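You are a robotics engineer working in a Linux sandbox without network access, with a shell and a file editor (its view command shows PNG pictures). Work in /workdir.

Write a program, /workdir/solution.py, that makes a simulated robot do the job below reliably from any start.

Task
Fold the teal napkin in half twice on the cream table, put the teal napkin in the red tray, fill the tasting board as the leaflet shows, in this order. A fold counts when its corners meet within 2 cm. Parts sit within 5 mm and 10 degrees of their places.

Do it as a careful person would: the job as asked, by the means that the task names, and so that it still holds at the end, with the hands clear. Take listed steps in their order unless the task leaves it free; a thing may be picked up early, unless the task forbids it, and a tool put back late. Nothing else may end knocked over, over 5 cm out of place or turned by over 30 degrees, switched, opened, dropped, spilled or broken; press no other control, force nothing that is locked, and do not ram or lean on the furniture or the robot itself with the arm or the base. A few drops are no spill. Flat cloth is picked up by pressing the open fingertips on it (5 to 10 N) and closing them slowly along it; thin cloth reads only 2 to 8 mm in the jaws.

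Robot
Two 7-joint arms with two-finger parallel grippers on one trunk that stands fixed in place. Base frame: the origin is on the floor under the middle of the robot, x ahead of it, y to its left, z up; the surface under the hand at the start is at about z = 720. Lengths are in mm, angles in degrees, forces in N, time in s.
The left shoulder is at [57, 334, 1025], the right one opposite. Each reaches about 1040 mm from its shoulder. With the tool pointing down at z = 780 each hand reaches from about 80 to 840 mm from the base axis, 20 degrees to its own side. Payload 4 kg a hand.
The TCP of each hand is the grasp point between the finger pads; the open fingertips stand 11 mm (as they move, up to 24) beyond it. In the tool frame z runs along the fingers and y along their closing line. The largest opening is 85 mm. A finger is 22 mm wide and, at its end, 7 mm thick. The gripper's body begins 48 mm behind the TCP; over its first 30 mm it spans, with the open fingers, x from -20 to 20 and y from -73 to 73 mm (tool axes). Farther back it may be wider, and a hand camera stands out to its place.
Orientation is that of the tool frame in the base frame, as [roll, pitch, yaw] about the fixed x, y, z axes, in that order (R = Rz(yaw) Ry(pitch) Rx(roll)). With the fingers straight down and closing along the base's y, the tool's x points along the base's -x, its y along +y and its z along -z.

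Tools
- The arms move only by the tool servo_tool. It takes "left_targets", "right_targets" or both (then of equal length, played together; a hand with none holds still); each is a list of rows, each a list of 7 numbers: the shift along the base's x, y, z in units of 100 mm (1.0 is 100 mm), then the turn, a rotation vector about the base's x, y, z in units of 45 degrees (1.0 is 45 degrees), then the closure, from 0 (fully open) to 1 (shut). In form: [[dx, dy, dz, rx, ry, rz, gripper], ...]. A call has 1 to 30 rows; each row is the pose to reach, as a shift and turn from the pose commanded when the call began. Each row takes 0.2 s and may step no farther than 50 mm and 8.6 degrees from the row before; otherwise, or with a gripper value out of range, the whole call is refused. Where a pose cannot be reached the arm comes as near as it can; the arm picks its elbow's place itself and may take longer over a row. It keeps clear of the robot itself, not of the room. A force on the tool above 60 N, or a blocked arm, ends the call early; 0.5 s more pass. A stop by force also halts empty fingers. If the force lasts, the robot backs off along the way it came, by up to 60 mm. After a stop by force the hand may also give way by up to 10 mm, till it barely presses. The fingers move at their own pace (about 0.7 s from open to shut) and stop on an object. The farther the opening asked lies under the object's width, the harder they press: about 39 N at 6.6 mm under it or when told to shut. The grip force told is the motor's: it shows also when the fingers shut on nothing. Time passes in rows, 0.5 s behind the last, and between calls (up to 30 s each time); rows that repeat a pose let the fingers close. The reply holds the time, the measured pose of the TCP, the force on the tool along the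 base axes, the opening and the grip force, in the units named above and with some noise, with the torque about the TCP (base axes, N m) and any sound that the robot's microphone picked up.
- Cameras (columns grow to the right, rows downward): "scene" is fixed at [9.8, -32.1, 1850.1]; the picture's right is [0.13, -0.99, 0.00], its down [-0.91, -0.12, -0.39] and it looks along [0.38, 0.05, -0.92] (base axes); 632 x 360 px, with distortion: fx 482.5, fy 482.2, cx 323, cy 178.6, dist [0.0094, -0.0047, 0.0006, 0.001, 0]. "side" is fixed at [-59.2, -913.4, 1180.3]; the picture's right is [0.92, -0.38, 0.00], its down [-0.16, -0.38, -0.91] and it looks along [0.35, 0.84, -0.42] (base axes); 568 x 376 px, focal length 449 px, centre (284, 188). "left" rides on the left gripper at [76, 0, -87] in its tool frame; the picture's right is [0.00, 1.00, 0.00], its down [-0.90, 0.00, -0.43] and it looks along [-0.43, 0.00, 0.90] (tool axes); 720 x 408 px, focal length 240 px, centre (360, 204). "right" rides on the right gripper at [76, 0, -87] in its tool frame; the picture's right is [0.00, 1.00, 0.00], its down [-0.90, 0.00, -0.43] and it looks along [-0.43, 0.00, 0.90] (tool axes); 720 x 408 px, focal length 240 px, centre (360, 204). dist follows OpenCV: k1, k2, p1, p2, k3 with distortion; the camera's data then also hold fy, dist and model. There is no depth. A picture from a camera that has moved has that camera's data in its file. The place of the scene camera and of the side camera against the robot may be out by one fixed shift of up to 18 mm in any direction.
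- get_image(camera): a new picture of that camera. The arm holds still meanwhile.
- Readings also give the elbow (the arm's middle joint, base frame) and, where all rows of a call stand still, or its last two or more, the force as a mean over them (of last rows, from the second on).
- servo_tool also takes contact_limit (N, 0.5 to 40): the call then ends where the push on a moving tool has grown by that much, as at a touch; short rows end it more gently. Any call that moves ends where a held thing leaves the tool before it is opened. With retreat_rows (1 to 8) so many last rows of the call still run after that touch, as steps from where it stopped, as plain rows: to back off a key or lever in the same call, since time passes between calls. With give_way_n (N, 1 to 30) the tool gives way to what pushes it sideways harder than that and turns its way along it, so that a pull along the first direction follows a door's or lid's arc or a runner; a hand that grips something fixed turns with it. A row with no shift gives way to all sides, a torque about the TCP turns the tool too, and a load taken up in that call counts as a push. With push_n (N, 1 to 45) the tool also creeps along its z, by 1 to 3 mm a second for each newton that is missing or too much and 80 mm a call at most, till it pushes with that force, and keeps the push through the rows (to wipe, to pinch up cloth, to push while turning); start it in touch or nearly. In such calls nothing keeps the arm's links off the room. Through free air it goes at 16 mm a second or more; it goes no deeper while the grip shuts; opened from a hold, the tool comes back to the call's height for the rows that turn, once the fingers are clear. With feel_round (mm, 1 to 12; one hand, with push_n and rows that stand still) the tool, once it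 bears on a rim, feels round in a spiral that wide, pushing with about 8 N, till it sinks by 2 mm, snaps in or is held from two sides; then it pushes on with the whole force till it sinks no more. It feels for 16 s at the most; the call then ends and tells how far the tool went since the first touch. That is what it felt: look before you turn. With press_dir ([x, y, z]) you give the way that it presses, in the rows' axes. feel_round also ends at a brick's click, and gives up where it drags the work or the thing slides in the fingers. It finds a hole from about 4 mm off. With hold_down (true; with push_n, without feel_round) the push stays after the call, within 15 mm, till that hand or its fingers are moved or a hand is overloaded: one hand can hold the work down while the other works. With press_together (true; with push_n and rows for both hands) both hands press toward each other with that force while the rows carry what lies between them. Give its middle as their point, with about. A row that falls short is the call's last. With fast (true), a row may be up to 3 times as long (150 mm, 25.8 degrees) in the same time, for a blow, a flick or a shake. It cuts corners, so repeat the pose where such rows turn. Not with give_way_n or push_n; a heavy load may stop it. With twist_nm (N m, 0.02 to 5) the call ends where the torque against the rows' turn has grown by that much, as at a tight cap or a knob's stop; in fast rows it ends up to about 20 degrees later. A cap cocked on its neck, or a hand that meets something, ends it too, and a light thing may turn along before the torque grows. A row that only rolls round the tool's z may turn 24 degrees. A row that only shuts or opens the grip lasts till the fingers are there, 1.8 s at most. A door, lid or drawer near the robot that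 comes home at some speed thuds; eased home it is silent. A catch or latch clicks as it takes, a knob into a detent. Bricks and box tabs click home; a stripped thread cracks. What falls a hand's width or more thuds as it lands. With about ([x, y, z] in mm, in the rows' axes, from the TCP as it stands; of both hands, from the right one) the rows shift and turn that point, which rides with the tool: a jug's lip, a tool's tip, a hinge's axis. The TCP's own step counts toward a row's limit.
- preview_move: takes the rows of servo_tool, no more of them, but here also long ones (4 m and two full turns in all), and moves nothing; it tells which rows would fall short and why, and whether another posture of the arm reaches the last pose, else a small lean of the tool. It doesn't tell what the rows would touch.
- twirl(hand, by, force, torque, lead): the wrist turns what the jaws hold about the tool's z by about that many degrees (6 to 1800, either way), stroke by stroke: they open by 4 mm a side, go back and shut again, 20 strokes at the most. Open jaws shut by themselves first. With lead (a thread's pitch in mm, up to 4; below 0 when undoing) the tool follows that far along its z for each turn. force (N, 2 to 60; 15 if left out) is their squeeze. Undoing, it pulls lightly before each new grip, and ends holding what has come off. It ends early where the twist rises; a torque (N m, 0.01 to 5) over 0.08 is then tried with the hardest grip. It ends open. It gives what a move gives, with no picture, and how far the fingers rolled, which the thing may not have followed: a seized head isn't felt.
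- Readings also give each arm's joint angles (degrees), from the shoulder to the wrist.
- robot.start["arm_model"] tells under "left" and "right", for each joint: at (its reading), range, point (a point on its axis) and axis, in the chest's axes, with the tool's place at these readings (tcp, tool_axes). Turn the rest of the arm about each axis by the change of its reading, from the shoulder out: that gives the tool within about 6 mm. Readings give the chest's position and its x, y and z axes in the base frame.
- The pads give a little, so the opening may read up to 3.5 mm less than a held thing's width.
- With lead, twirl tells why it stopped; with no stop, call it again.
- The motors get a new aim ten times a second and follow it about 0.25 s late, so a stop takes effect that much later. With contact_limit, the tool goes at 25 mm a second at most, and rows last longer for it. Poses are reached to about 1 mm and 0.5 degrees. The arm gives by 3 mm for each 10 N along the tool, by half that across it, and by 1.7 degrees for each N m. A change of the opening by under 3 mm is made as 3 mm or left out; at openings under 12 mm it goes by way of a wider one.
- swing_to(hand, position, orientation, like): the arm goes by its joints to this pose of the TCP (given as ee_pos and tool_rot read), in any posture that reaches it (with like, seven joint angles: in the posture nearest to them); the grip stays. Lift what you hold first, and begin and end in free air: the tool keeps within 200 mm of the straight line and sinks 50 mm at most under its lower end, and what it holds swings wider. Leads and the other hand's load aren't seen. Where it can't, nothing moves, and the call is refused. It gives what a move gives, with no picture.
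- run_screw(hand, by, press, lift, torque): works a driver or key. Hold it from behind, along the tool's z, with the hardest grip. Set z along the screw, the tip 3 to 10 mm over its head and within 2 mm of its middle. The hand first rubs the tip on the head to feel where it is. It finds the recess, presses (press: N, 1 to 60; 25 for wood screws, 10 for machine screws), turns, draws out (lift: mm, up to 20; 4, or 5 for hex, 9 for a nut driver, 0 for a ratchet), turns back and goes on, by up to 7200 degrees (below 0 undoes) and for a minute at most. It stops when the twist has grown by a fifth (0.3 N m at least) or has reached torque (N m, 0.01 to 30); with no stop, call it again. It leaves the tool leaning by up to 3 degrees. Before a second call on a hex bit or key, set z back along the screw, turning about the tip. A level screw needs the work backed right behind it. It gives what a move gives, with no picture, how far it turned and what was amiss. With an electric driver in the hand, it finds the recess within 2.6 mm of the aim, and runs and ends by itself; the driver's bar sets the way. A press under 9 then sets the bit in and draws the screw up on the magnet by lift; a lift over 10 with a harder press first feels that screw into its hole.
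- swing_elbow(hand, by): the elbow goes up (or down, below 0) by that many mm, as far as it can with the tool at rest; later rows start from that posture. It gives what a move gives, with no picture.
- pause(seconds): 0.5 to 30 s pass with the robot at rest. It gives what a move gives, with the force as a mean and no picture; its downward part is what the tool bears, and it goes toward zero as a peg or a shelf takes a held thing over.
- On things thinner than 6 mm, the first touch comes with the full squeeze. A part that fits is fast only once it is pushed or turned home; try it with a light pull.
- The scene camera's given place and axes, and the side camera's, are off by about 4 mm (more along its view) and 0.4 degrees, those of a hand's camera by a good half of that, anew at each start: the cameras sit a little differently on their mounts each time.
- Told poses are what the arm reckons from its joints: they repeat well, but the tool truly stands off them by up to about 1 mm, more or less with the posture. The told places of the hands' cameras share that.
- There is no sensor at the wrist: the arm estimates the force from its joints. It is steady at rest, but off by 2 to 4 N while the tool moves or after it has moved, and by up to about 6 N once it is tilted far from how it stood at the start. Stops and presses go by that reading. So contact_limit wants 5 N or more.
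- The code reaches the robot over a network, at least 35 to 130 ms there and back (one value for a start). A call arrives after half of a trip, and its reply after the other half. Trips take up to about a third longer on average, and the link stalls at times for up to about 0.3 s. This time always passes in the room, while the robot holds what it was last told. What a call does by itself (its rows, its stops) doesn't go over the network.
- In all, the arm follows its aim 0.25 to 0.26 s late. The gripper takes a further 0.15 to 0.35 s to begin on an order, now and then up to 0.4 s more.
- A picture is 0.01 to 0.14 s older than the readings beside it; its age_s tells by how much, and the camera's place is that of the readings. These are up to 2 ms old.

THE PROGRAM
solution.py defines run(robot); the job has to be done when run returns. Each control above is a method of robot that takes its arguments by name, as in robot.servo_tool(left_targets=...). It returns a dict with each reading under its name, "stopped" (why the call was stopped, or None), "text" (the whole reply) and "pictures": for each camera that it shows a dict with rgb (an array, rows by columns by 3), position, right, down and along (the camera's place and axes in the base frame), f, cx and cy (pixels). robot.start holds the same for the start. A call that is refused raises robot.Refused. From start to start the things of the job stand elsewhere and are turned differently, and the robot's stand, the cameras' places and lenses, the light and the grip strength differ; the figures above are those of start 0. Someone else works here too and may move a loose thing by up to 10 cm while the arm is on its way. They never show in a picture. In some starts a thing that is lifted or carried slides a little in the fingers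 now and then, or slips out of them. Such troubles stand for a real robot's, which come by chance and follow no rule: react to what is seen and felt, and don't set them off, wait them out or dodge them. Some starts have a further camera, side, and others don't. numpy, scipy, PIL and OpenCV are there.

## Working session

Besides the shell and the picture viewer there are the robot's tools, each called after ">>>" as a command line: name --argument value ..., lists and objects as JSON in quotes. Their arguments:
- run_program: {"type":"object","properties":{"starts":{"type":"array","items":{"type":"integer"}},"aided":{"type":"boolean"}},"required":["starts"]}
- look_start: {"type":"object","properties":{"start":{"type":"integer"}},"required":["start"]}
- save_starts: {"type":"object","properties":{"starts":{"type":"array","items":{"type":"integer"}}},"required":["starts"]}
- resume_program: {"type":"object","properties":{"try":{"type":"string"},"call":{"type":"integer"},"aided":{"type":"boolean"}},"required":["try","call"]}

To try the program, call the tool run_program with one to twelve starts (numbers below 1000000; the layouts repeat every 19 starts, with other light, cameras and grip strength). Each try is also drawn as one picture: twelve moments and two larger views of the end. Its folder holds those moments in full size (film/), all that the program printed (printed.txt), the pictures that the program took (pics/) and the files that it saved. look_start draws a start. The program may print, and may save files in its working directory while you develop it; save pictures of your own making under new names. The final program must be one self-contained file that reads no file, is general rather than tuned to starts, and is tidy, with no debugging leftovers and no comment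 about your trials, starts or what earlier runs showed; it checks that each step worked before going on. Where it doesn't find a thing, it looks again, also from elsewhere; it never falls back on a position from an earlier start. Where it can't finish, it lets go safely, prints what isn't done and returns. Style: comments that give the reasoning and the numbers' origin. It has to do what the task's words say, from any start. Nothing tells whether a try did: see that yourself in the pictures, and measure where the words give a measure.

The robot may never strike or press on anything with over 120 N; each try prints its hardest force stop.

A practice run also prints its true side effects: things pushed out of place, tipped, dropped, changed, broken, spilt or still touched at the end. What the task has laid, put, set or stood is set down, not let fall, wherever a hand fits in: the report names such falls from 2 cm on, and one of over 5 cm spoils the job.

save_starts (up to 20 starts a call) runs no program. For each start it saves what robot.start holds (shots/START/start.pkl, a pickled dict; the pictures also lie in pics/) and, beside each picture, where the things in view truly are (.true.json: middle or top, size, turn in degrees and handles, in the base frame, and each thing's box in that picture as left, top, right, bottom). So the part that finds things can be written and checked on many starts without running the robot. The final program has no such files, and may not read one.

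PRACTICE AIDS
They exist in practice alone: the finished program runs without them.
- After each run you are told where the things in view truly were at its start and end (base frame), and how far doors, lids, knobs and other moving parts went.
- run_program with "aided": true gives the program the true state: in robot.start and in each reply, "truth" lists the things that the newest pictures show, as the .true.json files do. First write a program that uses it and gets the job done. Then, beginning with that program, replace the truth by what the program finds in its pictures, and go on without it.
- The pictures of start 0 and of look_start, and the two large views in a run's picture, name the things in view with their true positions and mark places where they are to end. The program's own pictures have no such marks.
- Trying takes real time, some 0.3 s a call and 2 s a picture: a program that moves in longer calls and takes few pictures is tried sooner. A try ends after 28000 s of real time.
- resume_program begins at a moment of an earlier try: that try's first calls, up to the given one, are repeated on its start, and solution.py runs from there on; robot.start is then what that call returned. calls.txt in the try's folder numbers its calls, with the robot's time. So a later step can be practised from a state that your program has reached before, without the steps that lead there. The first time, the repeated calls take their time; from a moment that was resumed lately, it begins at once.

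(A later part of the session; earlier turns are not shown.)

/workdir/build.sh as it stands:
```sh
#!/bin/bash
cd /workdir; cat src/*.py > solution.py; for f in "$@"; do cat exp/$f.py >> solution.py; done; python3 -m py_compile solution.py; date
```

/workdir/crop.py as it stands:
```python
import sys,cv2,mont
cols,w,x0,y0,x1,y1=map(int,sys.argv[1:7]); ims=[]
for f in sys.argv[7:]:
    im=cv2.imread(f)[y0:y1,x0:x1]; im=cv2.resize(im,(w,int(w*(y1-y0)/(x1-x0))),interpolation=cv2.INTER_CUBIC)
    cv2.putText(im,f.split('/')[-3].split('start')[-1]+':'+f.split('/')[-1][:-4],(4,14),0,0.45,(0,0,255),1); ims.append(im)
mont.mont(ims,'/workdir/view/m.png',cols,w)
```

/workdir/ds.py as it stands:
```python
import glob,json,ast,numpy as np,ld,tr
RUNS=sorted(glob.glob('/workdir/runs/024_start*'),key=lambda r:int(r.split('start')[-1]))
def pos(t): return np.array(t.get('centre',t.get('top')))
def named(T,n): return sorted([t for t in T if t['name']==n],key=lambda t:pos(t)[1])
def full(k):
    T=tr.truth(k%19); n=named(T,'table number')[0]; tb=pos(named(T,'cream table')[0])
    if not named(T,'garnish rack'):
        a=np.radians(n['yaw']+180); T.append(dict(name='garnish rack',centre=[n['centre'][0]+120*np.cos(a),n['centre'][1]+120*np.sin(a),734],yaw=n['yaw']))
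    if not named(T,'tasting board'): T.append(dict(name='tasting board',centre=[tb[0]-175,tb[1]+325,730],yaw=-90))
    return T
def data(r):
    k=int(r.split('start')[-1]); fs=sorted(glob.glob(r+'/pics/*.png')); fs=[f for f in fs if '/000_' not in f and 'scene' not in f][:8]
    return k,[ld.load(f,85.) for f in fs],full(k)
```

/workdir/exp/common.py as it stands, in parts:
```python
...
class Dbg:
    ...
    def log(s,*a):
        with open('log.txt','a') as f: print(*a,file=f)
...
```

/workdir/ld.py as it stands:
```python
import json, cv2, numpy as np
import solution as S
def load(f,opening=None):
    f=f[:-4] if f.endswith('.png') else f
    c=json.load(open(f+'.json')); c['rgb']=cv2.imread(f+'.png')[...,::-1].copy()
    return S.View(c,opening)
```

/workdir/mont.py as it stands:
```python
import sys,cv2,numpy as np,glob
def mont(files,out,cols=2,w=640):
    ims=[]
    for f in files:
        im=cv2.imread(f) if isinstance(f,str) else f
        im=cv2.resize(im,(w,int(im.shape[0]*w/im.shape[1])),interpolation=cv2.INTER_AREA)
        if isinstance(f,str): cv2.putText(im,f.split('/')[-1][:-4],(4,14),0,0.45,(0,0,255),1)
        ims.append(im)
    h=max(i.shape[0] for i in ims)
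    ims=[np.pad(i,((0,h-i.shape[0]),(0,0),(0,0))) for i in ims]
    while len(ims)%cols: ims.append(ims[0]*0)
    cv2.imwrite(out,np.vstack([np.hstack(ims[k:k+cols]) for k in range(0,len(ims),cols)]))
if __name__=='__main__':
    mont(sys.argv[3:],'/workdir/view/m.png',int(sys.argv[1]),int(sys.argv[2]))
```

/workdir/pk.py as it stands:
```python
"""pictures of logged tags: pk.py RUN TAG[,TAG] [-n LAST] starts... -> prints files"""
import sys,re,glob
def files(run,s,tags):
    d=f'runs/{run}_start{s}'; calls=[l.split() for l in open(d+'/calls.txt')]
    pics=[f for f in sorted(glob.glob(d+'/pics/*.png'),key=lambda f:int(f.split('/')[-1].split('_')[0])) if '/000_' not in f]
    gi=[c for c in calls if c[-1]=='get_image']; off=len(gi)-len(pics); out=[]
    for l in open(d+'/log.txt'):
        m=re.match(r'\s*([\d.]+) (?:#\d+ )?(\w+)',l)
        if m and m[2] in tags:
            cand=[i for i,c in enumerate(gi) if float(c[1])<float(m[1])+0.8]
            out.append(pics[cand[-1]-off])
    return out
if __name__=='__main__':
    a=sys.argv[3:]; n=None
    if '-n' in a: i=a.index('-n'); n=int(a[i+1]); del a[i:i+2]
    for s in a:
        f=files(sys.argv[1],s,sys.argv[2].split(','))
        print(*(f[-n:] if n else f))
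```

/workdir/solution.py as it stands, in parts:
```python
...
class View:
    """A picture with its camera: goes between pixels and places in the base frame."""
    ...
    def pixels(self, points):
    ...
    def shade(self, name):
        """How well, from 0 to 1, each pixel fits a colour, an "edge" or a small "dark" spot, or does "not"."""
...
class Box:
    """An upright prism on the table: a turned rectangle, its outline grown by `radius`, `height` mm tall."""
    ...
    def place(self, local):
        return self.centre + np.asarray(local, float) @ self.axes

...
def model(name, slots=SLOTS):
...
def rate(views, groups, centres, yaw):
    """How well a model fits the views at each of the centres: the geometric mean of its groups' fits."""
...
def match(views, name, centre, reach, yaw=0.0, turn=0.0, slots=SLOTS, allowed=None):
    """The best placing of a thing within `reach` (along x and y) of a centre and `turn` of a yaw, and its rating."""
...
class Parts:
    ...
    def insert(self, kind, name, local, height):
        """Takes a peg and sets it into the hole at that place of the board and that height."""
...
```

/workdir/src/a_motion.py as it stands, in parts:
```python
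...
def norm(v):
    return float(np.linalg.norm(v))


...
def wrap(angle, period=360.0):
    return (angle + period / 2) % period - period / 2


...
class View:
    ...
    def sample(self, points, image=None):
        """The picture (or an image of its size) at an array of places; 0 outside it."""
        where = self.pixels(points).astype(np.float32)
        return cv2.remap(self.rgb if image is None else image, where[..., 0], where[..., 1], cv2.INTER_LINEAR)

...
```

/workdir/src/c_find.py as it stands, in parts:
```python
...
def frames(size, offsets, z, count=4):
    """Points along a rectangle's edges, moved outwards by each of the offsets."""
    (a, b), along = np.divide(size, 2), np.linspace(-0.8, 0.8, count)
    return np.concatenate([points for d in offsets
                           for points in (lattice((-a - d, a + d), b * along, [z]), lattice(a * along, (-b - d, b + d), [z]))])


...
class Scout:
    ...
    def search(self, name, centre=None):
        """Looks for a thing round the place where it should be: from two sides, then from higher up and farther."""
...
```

```bash
cd /workdir && for s in 89 90 93; do grep -A22 "DONE folding" runs/063_start$s/log.txt | cut -c1-210; done; python3 crop.py 4 400 120 0 600 360 $(python3 pk.py 063 look -n 3 89 90) $(python3 pk.py 063 spine 93 99)
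```

```text
DONE folding the napkin 397.5 43:31
  found tray 0.95 [ 447. -574.] err [ 0.3 -0.3] 0.5
402.3 #182 look [[351, -258, 721], [397, -257, 726], [377, -258, 725], [349, -256, 726]] d 46 20 28 6 x 26 48 top 738.0 open 0.29
    area 0.28 True [176.1 161.1] [([331.0, -104.0], 92, [153.0, 167.0], 2), ([349.0, -256.0], 101, [83.0, 153.0], 1), ([519.0, -239.0], 94, [63.0, 138.0], 4), ([500.0, -86.0], 90, [168.0, 149.0], 2)]
418.5 #190 look [[513, -176, 721], [475, -200, 726], [492, -189, 725], [517, -176, 727]] d 45 20 28 7 x 25 48 top 739.0 open 0.29
    area 0.28 True [176.7 159.3] [([378.0, -279.0], 93, [63.0, 139.0], 4), ([473.0, -401.0], 90, [167.0, 149.0], 3), ([609.0, -299.0], 92, [149.0, 168.0], 2), ([518.0, -177.0], 99, [167.0, 149.0], 2)]
418.5 #190 staged [[513, -176, 721], [475, -200, 726], [492, -189, 725], [517, -176, 727]] d 45 20 28 7 x 25 48 top 739.0 open 0.29
  turn -150 left 0 [-3. -0.]
  pinch right [ 478.5 -384.2  756.9] -188 [0. 2.] op 41.0 w 0.0 30.7
SETBACK the fingers shut on no cloth
  found tray 0.95 [ 448. -569.] err [ 0.2 -0.4] -0.3
440.5 #202 look [[513, -176, 721], [475, -200, 726], [492, -189, 725], [517, -176, 727]] d 45 20 28 7 x 25 48 top 739.0 open 0.29
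    area 0.28 True [176.  160.1] [([378.0, -279.0], 93, [53.0, 139.0], 4), ([473.0, -401.0], 90, [168.0, 148.0], 3), ([609.0, -299.0], 92, [149.0, 168.0], 2), ([518.0, -177.0], 99, [167.0, 149.0], 1)]
SETBACK no hand can get at the napkin there
  found tray 0.96 [ 449. -569.] err [ 0.7 -0.4] -0.2
446.9 #207 look [[513, -176, 721], [475, -200, 726], [492, -189, 725], [517, -176, 727]] d 45 20 28 7 x 25 48 top 739.0 open 0.29
    area 0.28 True [176.7 159.5] [([378.0, -279.0], 94, [48.0, 139.0], 4), ([473.0, -401.0], 90, [167.0, 149.0], 3), ([609.0, -299.0], 92, [149.0, 168.0], 2), ([518.0, -177.0], 99, [167.0, 149.0], 2)]
SETBACK no hand can get at the napkin there
GIVEUP putting the napkin in the tray: no hand can get at the napkin there
  found tray 0.96 [ 449. -569.] err [ 0.7 -0.4] 0.0
  found tray 0.95 [ 447. -392.] err [-0.1 -0.1] 0.2
DONE putting the tray back 466.5 45:33
DONE clearing the left hand 466.5 45:33
DONE folding the napkin 401.1 45:14
  found tray 0.91 [ 464. -552.] err [-2.  -5.3] -0.1
406.2 #170 look [[358, -203, 721], [377, -213, 727], [356, -205, 727], [359, -202, 726]] d 22 22 4 5 x 7 21 top 739.0 open 0.26
    area 0.25 True [163.1 161.3] [([355.0, -211.0], 86, [19.0, 145.0], 1), ([515.0, -215.0], 85, [123.0, 137.0], 3), ([506.0, -57.0], 99, [140.0, 69.0], 2), ([358.0, -55.0], 85, [155.0, 139.0], 9)]
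419.8 #177 look [[286, -203, 721], [271, -218, 728], [285, -200, 727], [287, -203, 725]] d 22 23 4 4 x 7 22 top 739.0 open 0.26
    area 0.26 True [162.7 161.8] [([283.0, -206.0], 88, [19.0, 148.0], 2), ([237.0, -361.0], 87, [124.0, 139.0], 2), ([390.0, -395.0], 95, [141.0, 64.0], 2), ([430.0, -254.0], 90, [154.0, 142.0], 6)]
419.8 #177 staged [[286, -203, 721], [271, -218, 728], [285, -200, 727], [287, -203, 725]] d 22 23 4 4 x 7 22 top 739.0 open 0.26
  turn -106 left -1 [-3.  9.]
  pinch right [ 375.6 -382.9  756.9] -151 [-1.  1.] op 41.0 w 0.0 28.2
SETBACK the fingers shut on no cloth
  found tray 0.93 [ 465. -552.] err [-2.1 -5.3] -0.3
441.2 #189 look [[286, -203, 721], [271, -218, 728], [285, -200, 727], [287, -203, 725]] d 22 23 4 4 x 7 22 top 739.0 open 0.26
    area 0.26 True [162.5 162.1] [([237.0, -361.0], 87, [124.0, 139.0], 2), ([390.0, -395.0], 96, [141.0, 69.0], 2), ([283.0, -206.0], 87, [19.0, 147.0], 2), ([430.0, -254.0], 90, [154.0, 142.0], 6)]
  pinch right [ 375.1 -382.6  757.3] -151 [-0.  1.] op 41.0 w 0.0 27.1
SETBACK the fingers shut on no cloth
  found tray 0.94 [ 463. -549.] err [-1.9 -4.8] -0.5
461.7 #201 look [[286, -203, 721], [271, -218, 728], [285, -200, 727], [287, -203, 725]] d 22 23 4 4 x 7 22 top 739.0 open 0.26
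    area 0.26 True [162.6 162. ] [([237.0, -361.0], 87, [124.0, 139.0], 2), ([390.0, -395.0], 95, [141.0, 69.0], 2), ([283.0, -206.0], 88, [19.0, 147.0], 2), ([430.0, -254.0], 89, [154.0, 142.0], 6)]
SETBACK no hand can get at the napkin there
GIVEUP putting the napkin in the tray: no hand can get at the napkin there
  found tray 0.93 [ 464. -549.] err [-1.  -5.2] 0.2
  found tray 0.93 [ 468. -468.] err [-1.5 -5.1] -0.5
DONE putting the tray back 477.0 47:25
DONE folding the napkin 465.2 48:29
  found tray 0.89 [ 572. -561.] err [ 3.6 10.2] -0.0
470.6 #212 look [[417, -253, 727], [423, -256, 721], [417, -254, 722], [415, -255, 726]] d 9 6 5 3 x 5 9 top 730.0 open 0.26
    area 0.26 True [158.5 164.5] [([414.0, -99.0], 90, [154.0, 157.0], 2), ([416.0, -254.0], 94, [158.0, 154.0], 1), ([575.0, -259.0], 87, [155.0, 156.0], 4), ([573.0, -102.0], 91, [157.0, 153.0], 2)]
483.6 #219 look [[354, -227, 727], [351, -233, 721], [353, -227, 722], [353, -225, 726]] d 9 6 4 2 x 5 10 top 730.0 open 0.26
    area 0.26 True [164.5 157.9] [([353.0, -225.0], 97, [157.0, 154.0], 1), ([318.0, -379.0], 88, [155.0, 154.0], 4), ([472.0, -407.0], 91, [157.0, 153.0], 2), ([506.0, -252.0], 89, [153.0, 157.0], 2)]
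483.6 #219 staged [[354, -227, 727], [351, -233, 721], [353, -227, 722], [353, -225, 726]] d 9 6 4 2 x 5 10 top 730.0 open 0.26
  turn -101 left 0 [ 1. -1.]
    wad l 85.1/0 r 3.6/11
    again l 85.1/0 r 3.3/18
  pinch right [ 462.6 -393.5  744.4] -147 [-1.  2.] op 41.0 w 3.3 17.5
504.7 #226 spine [[360, -245, 727], [357, -251, 721], [359, -245, 722], [359, -243, 726]] d 9 6 4 2 x 5 10 top 744.0 open 0.24
508.5 #228 half [[419, -409, 723], [419, -414, 721], [420, -409, 721], [419, -407, 722]] d 5 5 2 2 x 2 7 top 772.0 open 0.24
510.9 #230 drawn [[475, -502, 732], [473, -504, 725], [475, -500, 729], [474, -500, 732]] d 8 6 3 2 x 4 8 top 752.0 open 0.25
517.3 #234 look [[476, -503, 732], [474, -505, 725], [476, -501, 729], [476, -501, 732]] d 8 6 3 2 x 4 8 top 739.0 open 0.26
    area 0.26 True [159.8 162.4] [([473.0, -501.0], 91, [158.0, 159.0], 1), ([479.0, -662.0], 83, [153.0, 159.0], 5), ([636.0, -648.0], 98, [153.0, 157.0], 1), ([632.0, -494.0], 90, [158.0, 153.0], 1)]
GIVEUP putting the napkin in the tray: the napkin lies on the tray's rim
  found tray 0.86 [ 572. -560.] err [ 3.6 11.1] -0.0
  found tray 0.90 [ 628. -421.] err [ 0.6 -0. ] -0.0
DONE putting the tray back 535.9 52:08
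DONE clearing the left hand 535.9 52:08
DONE clearing the right hand 538.6 52:11
538.6 #246 END [[535, -352, 732], [533, -354, 725], [535, -350, 729], [534, -350, 732]] d 8 6 3 2 x 4 8 top 739.0 open 0.27
```

View /workdir/view/m.png

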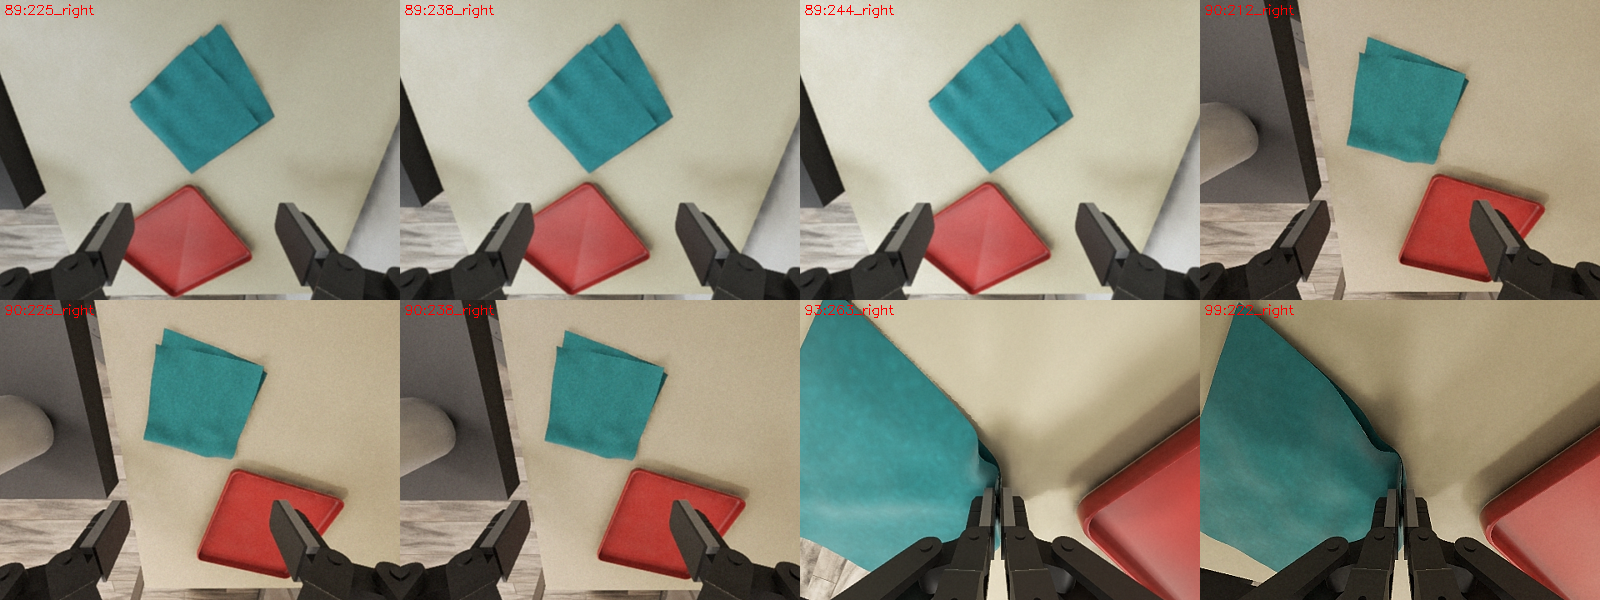

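```bash
cd /workdir && grep -h "found tray" runs/063_start*/log.txt | awk '{print}' | python3 -c "
import sys,re
for l in sys.stdin:
    m=re.search(r'tray ([\d.]+) \[(.*?)\] err \[(.*?)\]',l)
    if m and max(abs(float(v)) for v in m[3].split())>3: print(l.strip())
"; cat > /tmp/a.py <<'E'
import sys,glob
def near(run,s,t):
    d=f'runs/{run}_start{s}'; calls=[l.split() for l in open(d+'/calls.txt')]
    pics=[f for f in sorted(glob.glob(d+'/pics/*.png'),key=lambda f:int(f.split('/')[-1].split('_')[0])) if '/000_' not in f]
    gi=[c for c in calls if c[-1]=='get_image']; off=len(gi)-len(pics)
    return [pics[i-off] for i,c in enumerate(gi) if t[0]<float(c[1])<t[1]]
print(*near(sys.argv[1],sys.argv[2],(float(sys.argv[3]),float(sys.argv[4]))))
E
cp /tmp/a.py pt.py; python3 mont.py 2 720 $(python3 pt.py 063 93 465 469) $(python3 pt.py 063 93 512 519) $(python3 pt.py 063 90 401 404)
```

```text
found tray 0.94 [ 449. -395.] err [ 3.3 -0.4] 0.5
found tray 0.88 [ 467. -466.] err [ 2.1 10.9] -0.3
found tray 9.00 [ 466. -472.] err [0.7 4.9] -0.3
found tray 0.88 [ 466. -472.] err [1.2 5.3] -0.8
found tray 0.93 [ 464. -553.] err [-1.6 -5.8] -0.1
found tray 0.91 [ 464. -552.] err [-2.  -5.3] -0.1
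found tray 0.93 [ 465. -552.] err [-2.1 -5.3] -0.3
found tray 0.94 [ 463. -549.] err [-1.9 -4.8] -0.5
found tray 0.93 [ 464. -549.] err [-1.  -5.2] 0.2
found tray 0.93 [ 468. -468.] err [-1.5 -5.1] -0.5
found tray 0.97 [ 586. -419.] err [ 4.2 -1.6] -0.3
found tray 0.94 [ 586. -419.] err [ 4.2 -2.4] -0.3
found tray 0.96 [ 626. -415.] err [-1.2  5. ] 0.2
found tray 0.94 [ 627. -416.] err [-0.3  4.1] 0.2
found tray 0.95 [ 630. -422.] err [ 3.2 -1.7] 0.2
found tray 0.90 [ 571. -561.] err [ 3.1 10.2] 0.5
found tray 0.89 [ 572. -561.] err [ 3.6 10.2] -0.0
found tray 0.86 [ 572. -560.] err [ 3.6 11.1] -0.0
found tray 0.86 [ 385. -398.] err [0.9 4.9] -0.3
found tray 0.91 [ 729. -491.] err [-7.1  3.4] -0.6
found tray 0.90 [ 567. -590.] err [-0.3  3.1] 0.4
found tray 0.87 [ 683. -360.] err [5.7 0.7] 0.6
found tray 0.84 [ 673. -364.] err [-4.1 -3.3] 0.3
found tray 0.83 [ 673. -361.] err [-4.1  0.4] 0.3
found tray 0.87 [ 444. -408.] err [3.6 6.7] 0.3
found tray 0.90 [ 444. -410.] err [4.  4.9] 0.3
found tray 0.91 [ 438. -411.] err [-2.4  3.5] 0.1
found tray 0.89 [ 443. -471.] err [6.3 9.8] -0.1
found tray 0.89 [ 443. -471.] err [6.3 9.8] -0.6
found tray 0.89 [ 443. -471.] err [6.3 9.8] -0.1
```

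View /workdir/view/m.png

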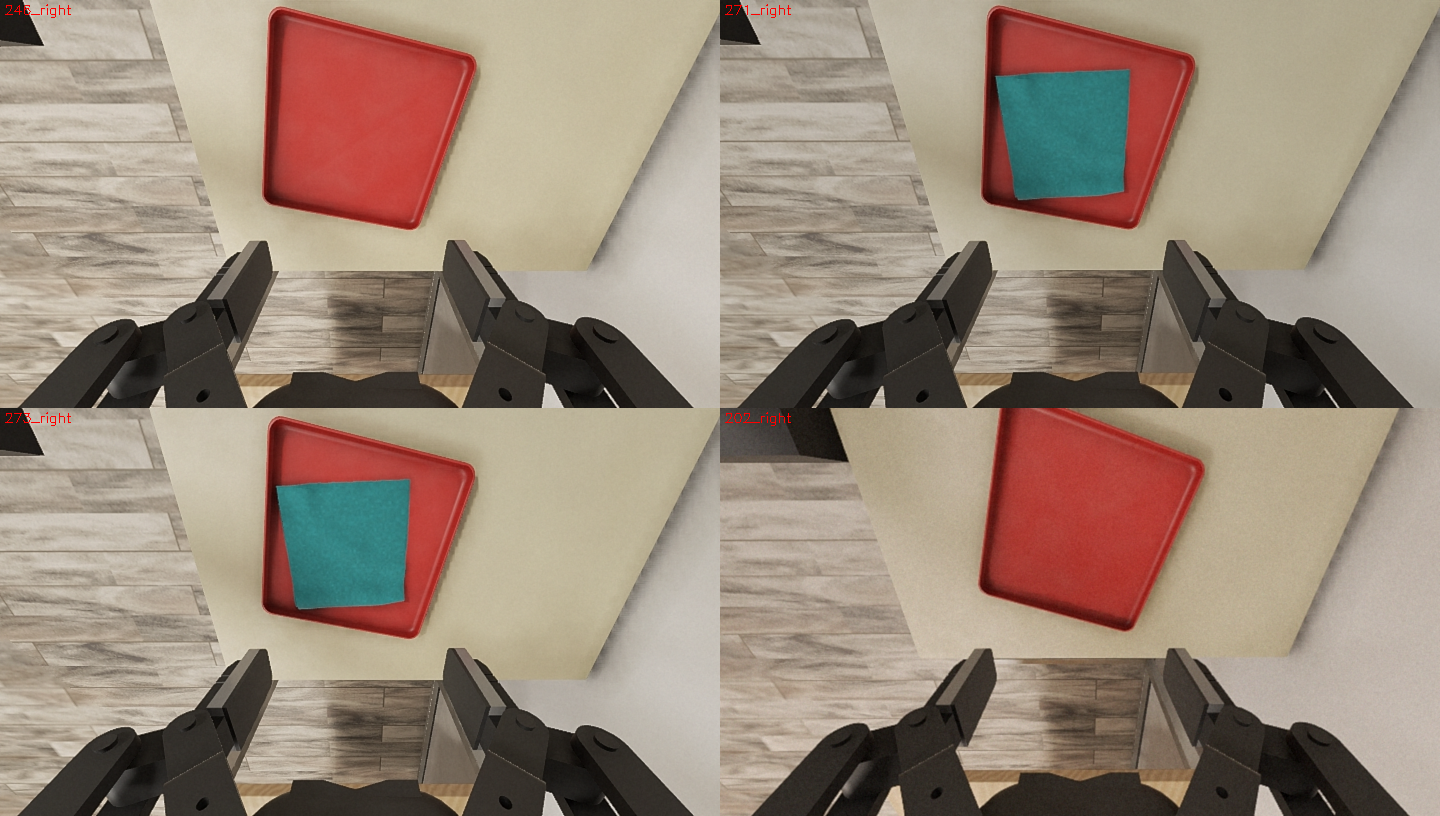

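```bash
cd /workdir && python3 - <<'E'
import ds
for k in range(19):
    T=ds.full(k)
    t=ds.named(T,'red tray')[0]; n=ds.named(T,'teal napkin')[0]
    print(k,{a:b for a,b in t.items() if a in('size','yaw','centre')}, n.get('size'), [ (q['name'],q.get('size')) for q in T if q['name'] in('tasting board','garnish rack')])
E
```

```text
0 {'size': [224.0, 224.0], 'yaw': -84.0} None [('garnish rack', [275.0, 50.0, 29.0]), ('tasting board', [245.0, 96.0, 20.0])]
1 {'size': [224.0, 224.0], 'yaw': -129.0} None [('tasting board', [245.0, 96.0, 20.0]), ('garnish rack', [275.0, 50.0, 29.0])]
2 {'size': [224.0, 224.0], 'yaw': -80.0} None [('garnish rack', None), ('tasting board', None)]
3 {'size': [224.0, 224.0], 'yaw': -104.0} None [('garnish rack', [275.0, 50.0, 29.0]), ('tasting board', [245.0, 96.0, 20.0])]
4 {'size': [224.0, 224.0], 'yaw': -116.0} None [('tasting board', [245.0, 96.0, 20.0]), ('garnish rack', [275.0, 50.0, 29.0])]
5 {'size': [224.0, 224.0], 'yaw': -77.0} None [('garnish rack', [275.0, 50.0, 29.0]), ('tasting board', [245.0, 96.0, 20.0])]
6 {'size': [224.0, 224.0], 'yaw': -94.0} None [('garnish rack', [275.0, 50.0, 29.0]), ('tasting board', [245.0, 96.0, 20.0])]
7 {'size': [224.0, 224.0], 'yaw': -125.0} None [('garnish rack', [275.0, 50.0, 29.0]), ('tasting board', [245.0, 96.0, 20.0])]
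8 {'size': [224.0, 224.0], 'yaw': -81.0} None [('garnish rack', [275.0, 50.0, 29.0]), ('tasting board', [245.0, 96.0, 20.0])]
9 {'size': [224.0, 224.0], 'yaw': -121.0} None [('tasting board', [245.0, 96.0, 20.0]), ('garnish rack', [275.0, 50.0, 29.0])]
10 {'size': [224.0, 224.0], 'yaw': -93.0} None [('tasting board', [245.0, 96.0, 20.0]), ('garnish rack', [275.0, 50.0, 29.0])]
11 {'size': [224.0, 224.0], 'yaw': -79.0} None [('tasting board', [245.0, 96.0, 20.0]), ('garnish rack', [275.0, 50.0, 29.0])]
12 {'size': [224.0, 224.0], 'yaw': -87.0} None [('garnish rack', [275.0, 50.0, 29.0]), ('tasting board', [245.0, 96.0, 20.0])]
13 {'size': [224.0, 224.0], 'yaw': -54.0} None [('garnish rack', [275.0, 50.0, 29.0]), ('tasting board', [245.0, 96.0, 20.0])]
14 {'size': [224.0, 224.0], 'yaw': -106.0} None [('garnish rack', [275.0, 50.0, 29.0]), ('tasting board', [245.0, 96.0, 20.0])]
15 {'size': [224.0, 224.0], 'yaw': -107.0} None [('garnish rack', [275.0, 50.0, 29.0]), ('tasting board', [245.0, 96.0, 20.0])]
16 {'size': [224.0, 224.0], 'yaw': -68.0} None [('tasting board', [245.0, 96.0, 20.0]), ('garnish rack', [275.0, 50.0, 29.0])]
17 {'size': [224.0, 224.0], 'yaw': -102.0} None [('tasting board', [245.0, 96.0, 20.0]), ('garnish rack', [275.0, 50.0, 29.0])]
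18 {'size': [224.0, 224.0], 'yaw': -66.0} None [('tasting board', [245.0, 96.0, 20.0]), ('garnish rack', [275.0, 50.0, 29.0])]
```

```bash
cd /workdir && for s in 88 89 90 91 92 93 94 95 96 97 98 99; do echo "$s: $(grep -B2 -A1 'lens right' runs/063_start$s/log.txt | sed 's/found tray//' | tr -s ' ' | tr '\n' '|')"; done; python3 - <<'E'
import re,ast,numpy as np,glob
for d in sorted(glob.glob('/workdir/runs/063_start*')):
    L=open(d+'/log.txt').read().split('\n'); out=[]
    for i,l in enumerate(L):
        if l.startswith('FLAT'):
            o=np.array(ast.literal_eval(re.search(r'(\[\[.*\]\])',L[i-2])[1]))[:,:2]+0.5*np.sign(np.array(ast.literal_eval(re.search(r'(\[\[.*\]\])',L[i-2])[1]))[:,:2])
            c=np.array([x[0] for x in ast.literal_eval(L[i-1][L[i-1].index('[('):])])
            e=[c[np.argmin(np.linalg.norm(c-p,axis=1))]-p for p in o]; out.append(np.mean(e,0).round(1))
    print(d[-2:],out)
E
```

```text
88:  0.95 [ 532. -300.] err [-2. -1.9] -0.1| 0.95 [ 535. -296.] err [0.7 2.1] 0.1|lens right [ 1.3 -1.9 -0.6] 2 0.0| 9.00 [ 533. -298.] err [-0.7 0.1] 0.1|
89:  0.96 [ 448. -395.] err [2. 0.4] 0.5| 0.96 [ 443. -395.] err [-2.9 0. ] 0.2|lens right [-2.4 0.2 0.1] 2 0.0| 9.00 [ 446. -395.] err [-0.4 0.2] 0.2|
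90:  0.88 [ 467. -466.] err [ 2.1 10.9] -0.3| 0.95 [ 464. -478.] err [-0.6 -1.1] -0.3|lens right [-1.4 5.7 1.8] 2 0.0| 9.00 [ 466. -472.] err [0.7 4.9] -0.3|
91:  0.94 [ 586. -419.] err [ 4.2 -2.4] -0.3| 0.98 [ 581. -415.] err [-1.1 2.4] -0.3|lens right [-2.7 -2.3 -0.7] 2 0.0| 9.00 [ 584. -417.] err [1.6 0. ] -0.3|
92:  0.98 [ 631. -391.] err [2.7 1. ] -0.4| 0.98 [ 625. -394.] err [-2.7 -2.1] -0.7|lens right [-2.7 1.5 0.4] 2 0.0| 9.00 [ 628. -393.] err [-0. -0.6] -0.7|
93:  0.94 [ 627. -416.] err [-0.3 4.1] 0.2| 0.95 [ 630. -422.] err [ 3.2 -1.7] 0.2|lens right [1.8 2.7 0.8] 2 0.0| 9.00 [ 628. -419.] err [1.4 1.2] 0.2|
94:  0.94 [ 599. -349.] err [2.7 0.8] -0.2| 0.96 [ 595. -351.] err [-0.9 -0.6] 0.0|lens right [-1.8 0.6 0.2] 2 0.0| 9.00 [ 597. -350.] err [0.9 0.1] 0.0|
95:  0.89 [ 384. -400.] err [0.4 2.7] 0.3| 0.90 [ 382. -403.] err [-1.8 0.4] 0.2|lens right [-1.1 1.1 0.3] 2 0.0| 9.00 [ 383. -401.] err [-0.7 1.6] 0.2|
96:  0.92 [ 733. -495.] err [-2.7 -1. ] 0.2| 0.94 [ 736. -492.] err [0.4 2.1] 0.2|lens right [ 1.5 -1.5 -0.4] 2 0.0| 9.00 [ 735. -493.] err [-1.1 0.5] 0.2|
97:  0.87 [ 683. -360.] err [5.7 0.7] 0.6| 0.84 [ 673. -364.] err [-4.1 -3.3] 0.3|lens right [-4.9 1.9 0.6] 2 0.0| 9.00 [ 678. -362.] err [ 0.8 -1.3] 0.3|
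98:  0.90 [ 444. -410.] err [4. 4.9] 0.3| 0.91 [ 437. -415.] err [-2.7 0.4] 0.3|lens right [-3.3 2.1 0.6] 2 0.0| 9.00 [ 441. -412.] err [0.7 2.7] 0.3|
99:  0.93 [ 436. -348.] err [2. 0.7] -0.1| 0.93 [ 435. -350.] err [ 0.7 -1.1] -0.1|lens right [-0.7 0.8 0.3] 2 0.0| 9.00 [ 435. -349.] err [ 1.3 -0.2] -0.1|
88 [array([-0.8, -2. ])]
89 [array([ 0.8, -1.2])]
90 [array([-1.5, -8. ])]
91 [array([ 1., -1.])]
92 [array([-0.5, -1.8])]
93 [array([-1.,  0.])]
94 [array([1.2, 0. ])]
95 [array([0.2, 0.8])]
96 [array([-2.2, -0.5])]
97 [array([-1.8, -4.8])]
98 []
99 [array([1.5, 0.2])]
```

```bash
cd /workdir && ./build.sh >/dev/null; cat > /tmp/b.py <<'E'
import sys; sys.path.insert(0,'/workdir')
import json,numpy as np,cv2
src=open('/workdir/solution.py').read()
class D:
    def __getattr__(s,k): return lambda *a,**k:None
g={'dbg':D()}; exec(src,g); globals().update(g)
def load(f,op=85):
    j=json.load(open(f[:-4]+'.json')); j['rgb']=cv2.imread(f)[:,:,::-1]; return View(j,op)
E
cp /tmp/b.py ld.py; python3 - <<'E'
from ld import *
import subprocess
ims=[]
for f,c,yaw in (('runs/063_start93/pics/246_right.png',(568.4,-571.2),None),(subprocess.getoutput('python3 pt.py 063 90 0 40').split()[4],(465,-477),None)):
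    v=load(f); box,r=match([v],'tray',c,25,0,45); print(f,box.centre,box.yaw,r)
    for cc in (c,box.centre):
        print([rate([v],[g],np.array([cc],float),box.yaw).round(2) for g in model('tray')])
    im=np.uint8(np.dstack([v.shade('red')*255]*3)*0.5+v.rgb[:,:,::-1]*0.5).copy()
    for (n,p),col in zip(model('tray'),((255,0,0),(0,255,0))):
        q=np.column_stack([Box(c,box.yaw,(0,0),0).place(p[:,:2]),720+p[:,2]])
        for x in v.pixels(q): cv2.circle(im,tuple(np.round(x).astype(int)),1,col,-1)
    ims.append(cv2.resize(im[:300,180:560],None,fx=2,fy=2))
cv2.imwrite('view/m.png',np.hstack(ims))
E
```

```text
runs/063_start93/pics/246_right.png [ 567.95555556 -568.53333333] -11.83272872663625 0.9249448716996918
[array([0.72]), array([0.88])]
[array([0.85]), array([1.01])]
runs/063_start90/pics/012_right.png [ 464.55555556 -476.55555556] -16.291438101890492 0.914482572734677
[array([0.81]), array([1.01])]
[array([0.83]), array([1.01])]
```

View /workdir/view/m.png

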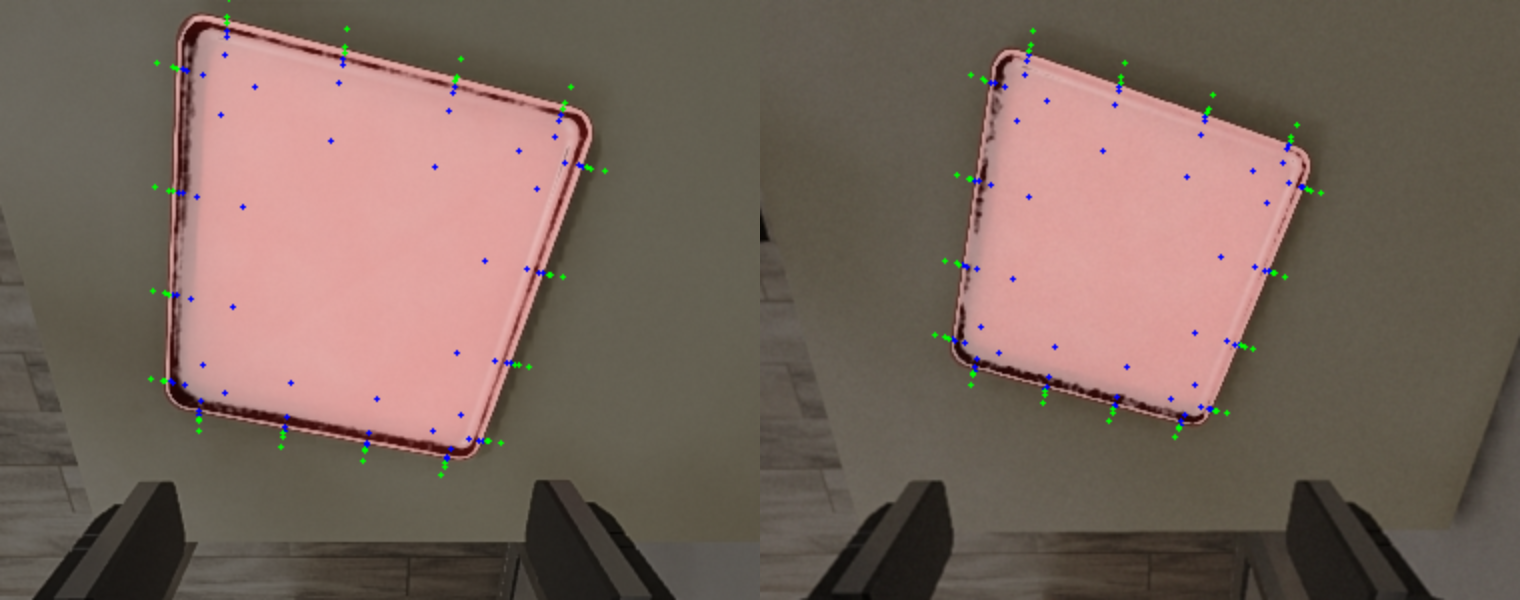

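```bash
cd /workdir && cat > /tmp/c.py <<'E'
import sys; sys.path.insert(0,'/workdir')
import ld; from ld import *
import subprocess,re,ds
G=ld.g
res={}
sets=[]
for s in range(88,100):
    fs=subprocess.getoutput(f'python3 pt.py 063 {s} 0 40').split()
    t=ds.named(ds.full(s%19),'red tray')[0]; c=np.array(ds.pos(t)[:2])
    vs=[load(f) for f in fs if f.endswith('right.png')][2:4]
    sets.append((s,c,wrap(t['yaw'],90),vs))
    v=vs[0]; p=frames((230,230),(-5,-7,-9),12,12); q=np.column_stack([Box(c,t['yaw'],(0,0),0).place(p[:,:2]),720+p[:,2]])
    T=v.sample(q[None],v.tint)[0]; col=np.stack([T[:,0]-T[:,1],T[:,2]-T[:,1],T[:,1]],1)
    print(s,np.percentile(col,[3,50,97],axis=0).T.round(2).tolist())
for red in (G['COLOURS']['red'],((1.25,0.12,-1.4),(0.65,0.33,1.3))):
    G['COLOURS']['red']=red
    for s,c,yaw,vs in sets:
        e=[]
        for v in vs:
            v.shades={}; b,r=match([v],'tray',c+[3,4],14,yaw,2); e.append(b.centre-c)
        print(s,np.round(e,1).tolist(),'mean',np.mean(e,0).round(1),round(r,2))
E
python3 /tmp/c.py
```

```text
88 [[0.81, 1.01, 1.18], [0.03, 0.06, 0.1], [-1.73, -1.35, -1.0]]
89 [[0.64, 0.99, 1.18], [-0.0, 0.07, 0.11], [-1.84, -1.27, -0.73]]
90 [[0.68, 1.03, 1.21], [-0.05, 0.04, 0.1], [-1.94, -1.39, -0.71]]
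91 [[0.72, 0.99, 1.21], [-0.01, 0.06, 0.11], [-1.92, -1.35, -0.81]]
92 [[0.74, 0.99, 1.14], [-0.02, 0.03, 0.07], [-1.82, -1.31, -0.8]]
93 [[0.7, 0.97, 1.3], [-0.04, 0.03, 0.07], [-1.76, -1.4, -0.74]]
94 [[0.75, 1.05, 1.21], [-0.02, 0.04, 0.08], [-1.92, -1.39, -0.79]]
95 [[0.72, 1.04, 1.26], [-0.03, 0.04, 0.09], [-1.88, -1.53, -0.75]]
96 [[0.78, 1.03, 1.22], [-0.02, 0.01, 0.07], [-1.74, -1.42, -0.98]]
97 [[0.33, 0.95, 1.2], [0.0, 0.07, 0.11], [-1.72, -1.27, -0.51]]
98 [[0.63, 0.9, 1.2], [-0.06, 0.02, 0.07], [-1.74, -1.04, -0.67]]
99 [[0.64, 1.01, 1.31], [-0.04, 0.05, 0.11], [-1.84, -1.32, -0.7]]
88 [[-2.3, -2.2], [0.3, 1.8]] mean [-1.  -0.2] 0.95
89 [[2.1, 0.4], [-2.8, -0.4]] mean [-0.3  0. ] 0.96
90 [[-0.6, 0.9], [-0.6, -1.3]] mean [-0.6 -0.2] 0.94
91 [[4.3, -2.2], [-1.4, 2.7]] mean [1.4 0.2] 0.98
92 [[2.6, 0.9], [-2.8, -2.2]] mean [-0.1 -0.7] 0.98
93 [[-0.6, 2.7], [3.0, -1.8]] mean [1.2 0.4] 0.95
94 [[2.6, 0.4], [-0.6, -0.4]] mean [1. 0.] 0.96
95 [[0.3, 2.7], [-1.4, 0.4]] mean [-0.6  1.6] 0.9
96 [[-2.8, -2.2], [0.3, 0.9]] mean [-1.2 -0.7] 0.94
97 [[5.7, 0.4], [2.1, 0.0]] mean [3.9 0.2] 0.84
98 [[4.3, 4.9], [-2.3, 0.4]] mean [1.  2.7] 0.91
99 [[2.1, 0.9], [0.8, -1.3]] mean [ 1.4 -0.2] 0.93
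88 [[-2.8, -0.9], [-0.1, 1.8]] mean [-1.4  0.4] 0.94
89 [[2.1, 1.3], [-2.8, 0.0]] mean [-0.3  0.7] 0.95
90 [[1.2, 0.0], [1.7, -0.9]] mean [ 1.4 -0.4] 0.94
91 [[4.3, -0.9], [-1.4, 2.7]] mean [1.4 0.9] 0.97
92 [[2.6, 0.9], [-2.8, -2.7]] mean [-0.1 -0.9] 0.97
93 [[-0.6, 4.0], [3.0, -2.7]] mean [1.2 0.7] 0.99
94 [[3.0, 0.9], [-0.6, 0.0]] mean [1.2 0.4] 0.97
95 [[2.6, 2.7], [1.2, 1.8]] mean [1.9 2.2] 0.89
96 [[-4.1, -1.3], [0.3, 0.9]] mean [-1.9 -0.2] 0.94
97 [[8.8, -2.7], [2.6, -4.0]] mean [ 5.7 -3.3] 0.87
98 [[3.9, 2.2], [-4.1, 0.9]] mean [-0.1  1.6] 0.88
99 [[2.1, 1.8], [0.8, -0.9]] mean [1.4 0.4] 0.96
```

```bash
cd /workdir && cat > /tmp/c.py <<'E'
import sys; sys.path.insert(0,'/workdir')
import ld; from ld import *
import subprocess,re,ds
G=ld.g; sets=[]
for run,rng in (('063',range(88,100)),('057',range(76,88))):
  for s in rng:
    fs=subprocess.getoutput(f'python3 pt.py {run} {s} 0 40').split()
    t=ds.named(ds.full(s%19),'red tray')[0]; c=np.array(ds.pos(t)[:2])
    sets.append((s,c,wrap(t['yaw'],90),[load(f) for f in fs if f.endswith('right.png')][2:4]))
m0=G['model']
for red in (((0.9, 0.07, -0.9), (0.33, 0.25, 0.9)),((0.9, 0.07, -1.1), (0.42, 0.25, 1.4)),((0.85, 0.07, -1.1), (0.45, 0.25, 1.6))):
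  for size,n in ((230,4),(230,8),(228,8),(232,8)):
    G['COLOURS']['red']=red
    G['model']=lambda name,slots=None:[("red", frames((size,size), (-1.5, -4, -12, -40), 20,n)), ("not red", frames((size,size), (1.5, 4, 12), 20,n))]
    E=[];R=[]
    for s,c,yaw,vs in sets:
        e=[]
        for v in vs:
            v.shades={}; b,r=match([v],'tray',c+[3,4],14,yaw,2); e.append(b.centre-c); R.append(r)
        E.append(np.mean(e,0))
    E=np.array(E); print(red,size,n,'mean',E.mean(0).round(1),'sd',E.std(0).round(2),'max',np.abs(E).max(0).round(1),'rating',np.min(R).round(2),np.mean(R).round(2))
E
python3 /tmp/c.py
```

```text
((0.9, 0.07, -0.9), (0.33, 0.25, 0.9)) 230 4 mean [0.5 0.5] sd [1.23 1.59] max [3.9 6.4] rating 0.84 0.94
((0.9, 0.07, -0.9), (0.33, 0.25, 0.9)) 230 8 mean [0.5 0.5] sd [1.22 1.54] max [3.2 6.2] rating 0.85 0.94
((0.9, 0.07, -0.9), (0.33, 0.25, 0.9)) 228 8 mean [0.7 0.4] sd [0.96 1.44] max [2.3 6. ] rating 0.87 0.95
((0.9, 0.07, -0.9), (0.33, 0.25, 0.9)) 232 8 mean [0.2 0.4] sd [1.5  1.14] max [3.  2.4] rating 0.83 0.9
((0.9, 0.07, -1.1), (0.42, 0.25, 1.4)) 230 4 mean [0.8 0.3] sd [1.01 0.94] max [2.8 2.4] rating 0.88 0.98
((0.9, 0.07, -1.1), (0.42, 0.25, 1.4)) 230 8 mean [0.8 0.2] sd [0.98 0.95] max [2.6 2.7] rating 0.88 0.98
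((0.9, 0.07, -1.1), (0.42, 0.25, 1.4)) 228 8 mean [0.8 0.1] sd [0.94 0.88] max [2.3 1.3] rating 0.93 0.98
((0.9, 0.07, -1.1), (0.42, 0.25, 1.4)) 232 8 mean [1.2 0.1] sd [1.3  1.39] max [3.4 3.8] rating 0.87 0.94
((0.85, 0.07, -1.1), (0.45, 0.25, 1.6)) 230 4 mean [0.9 0.3] sd [0.98 0.87] max [2.6 1.8] rating 0.9 0.98
((0.85, 0.07, -1.1), (0.45, 0.25, 1.6)) 230 8 mean [0.8 0.2] sd [0.91 0.91] max [2.6 1.8] rating 0.9 0.98
((0.85, 0.07, -1.1), (0.45, 0.25, 1.6)) 228 8 mean [0.7 0.2] sd [0.97 0.9 ] max [2.6 1.6] rating 0.89 0.97
((0.85, 0.07, -1.1), (0.45, 0.25, 1.6)) 232 8 mean [1.  0.1] sd [1.16 1.08] max [4.3 2.2] rating 0.87 0.96
```

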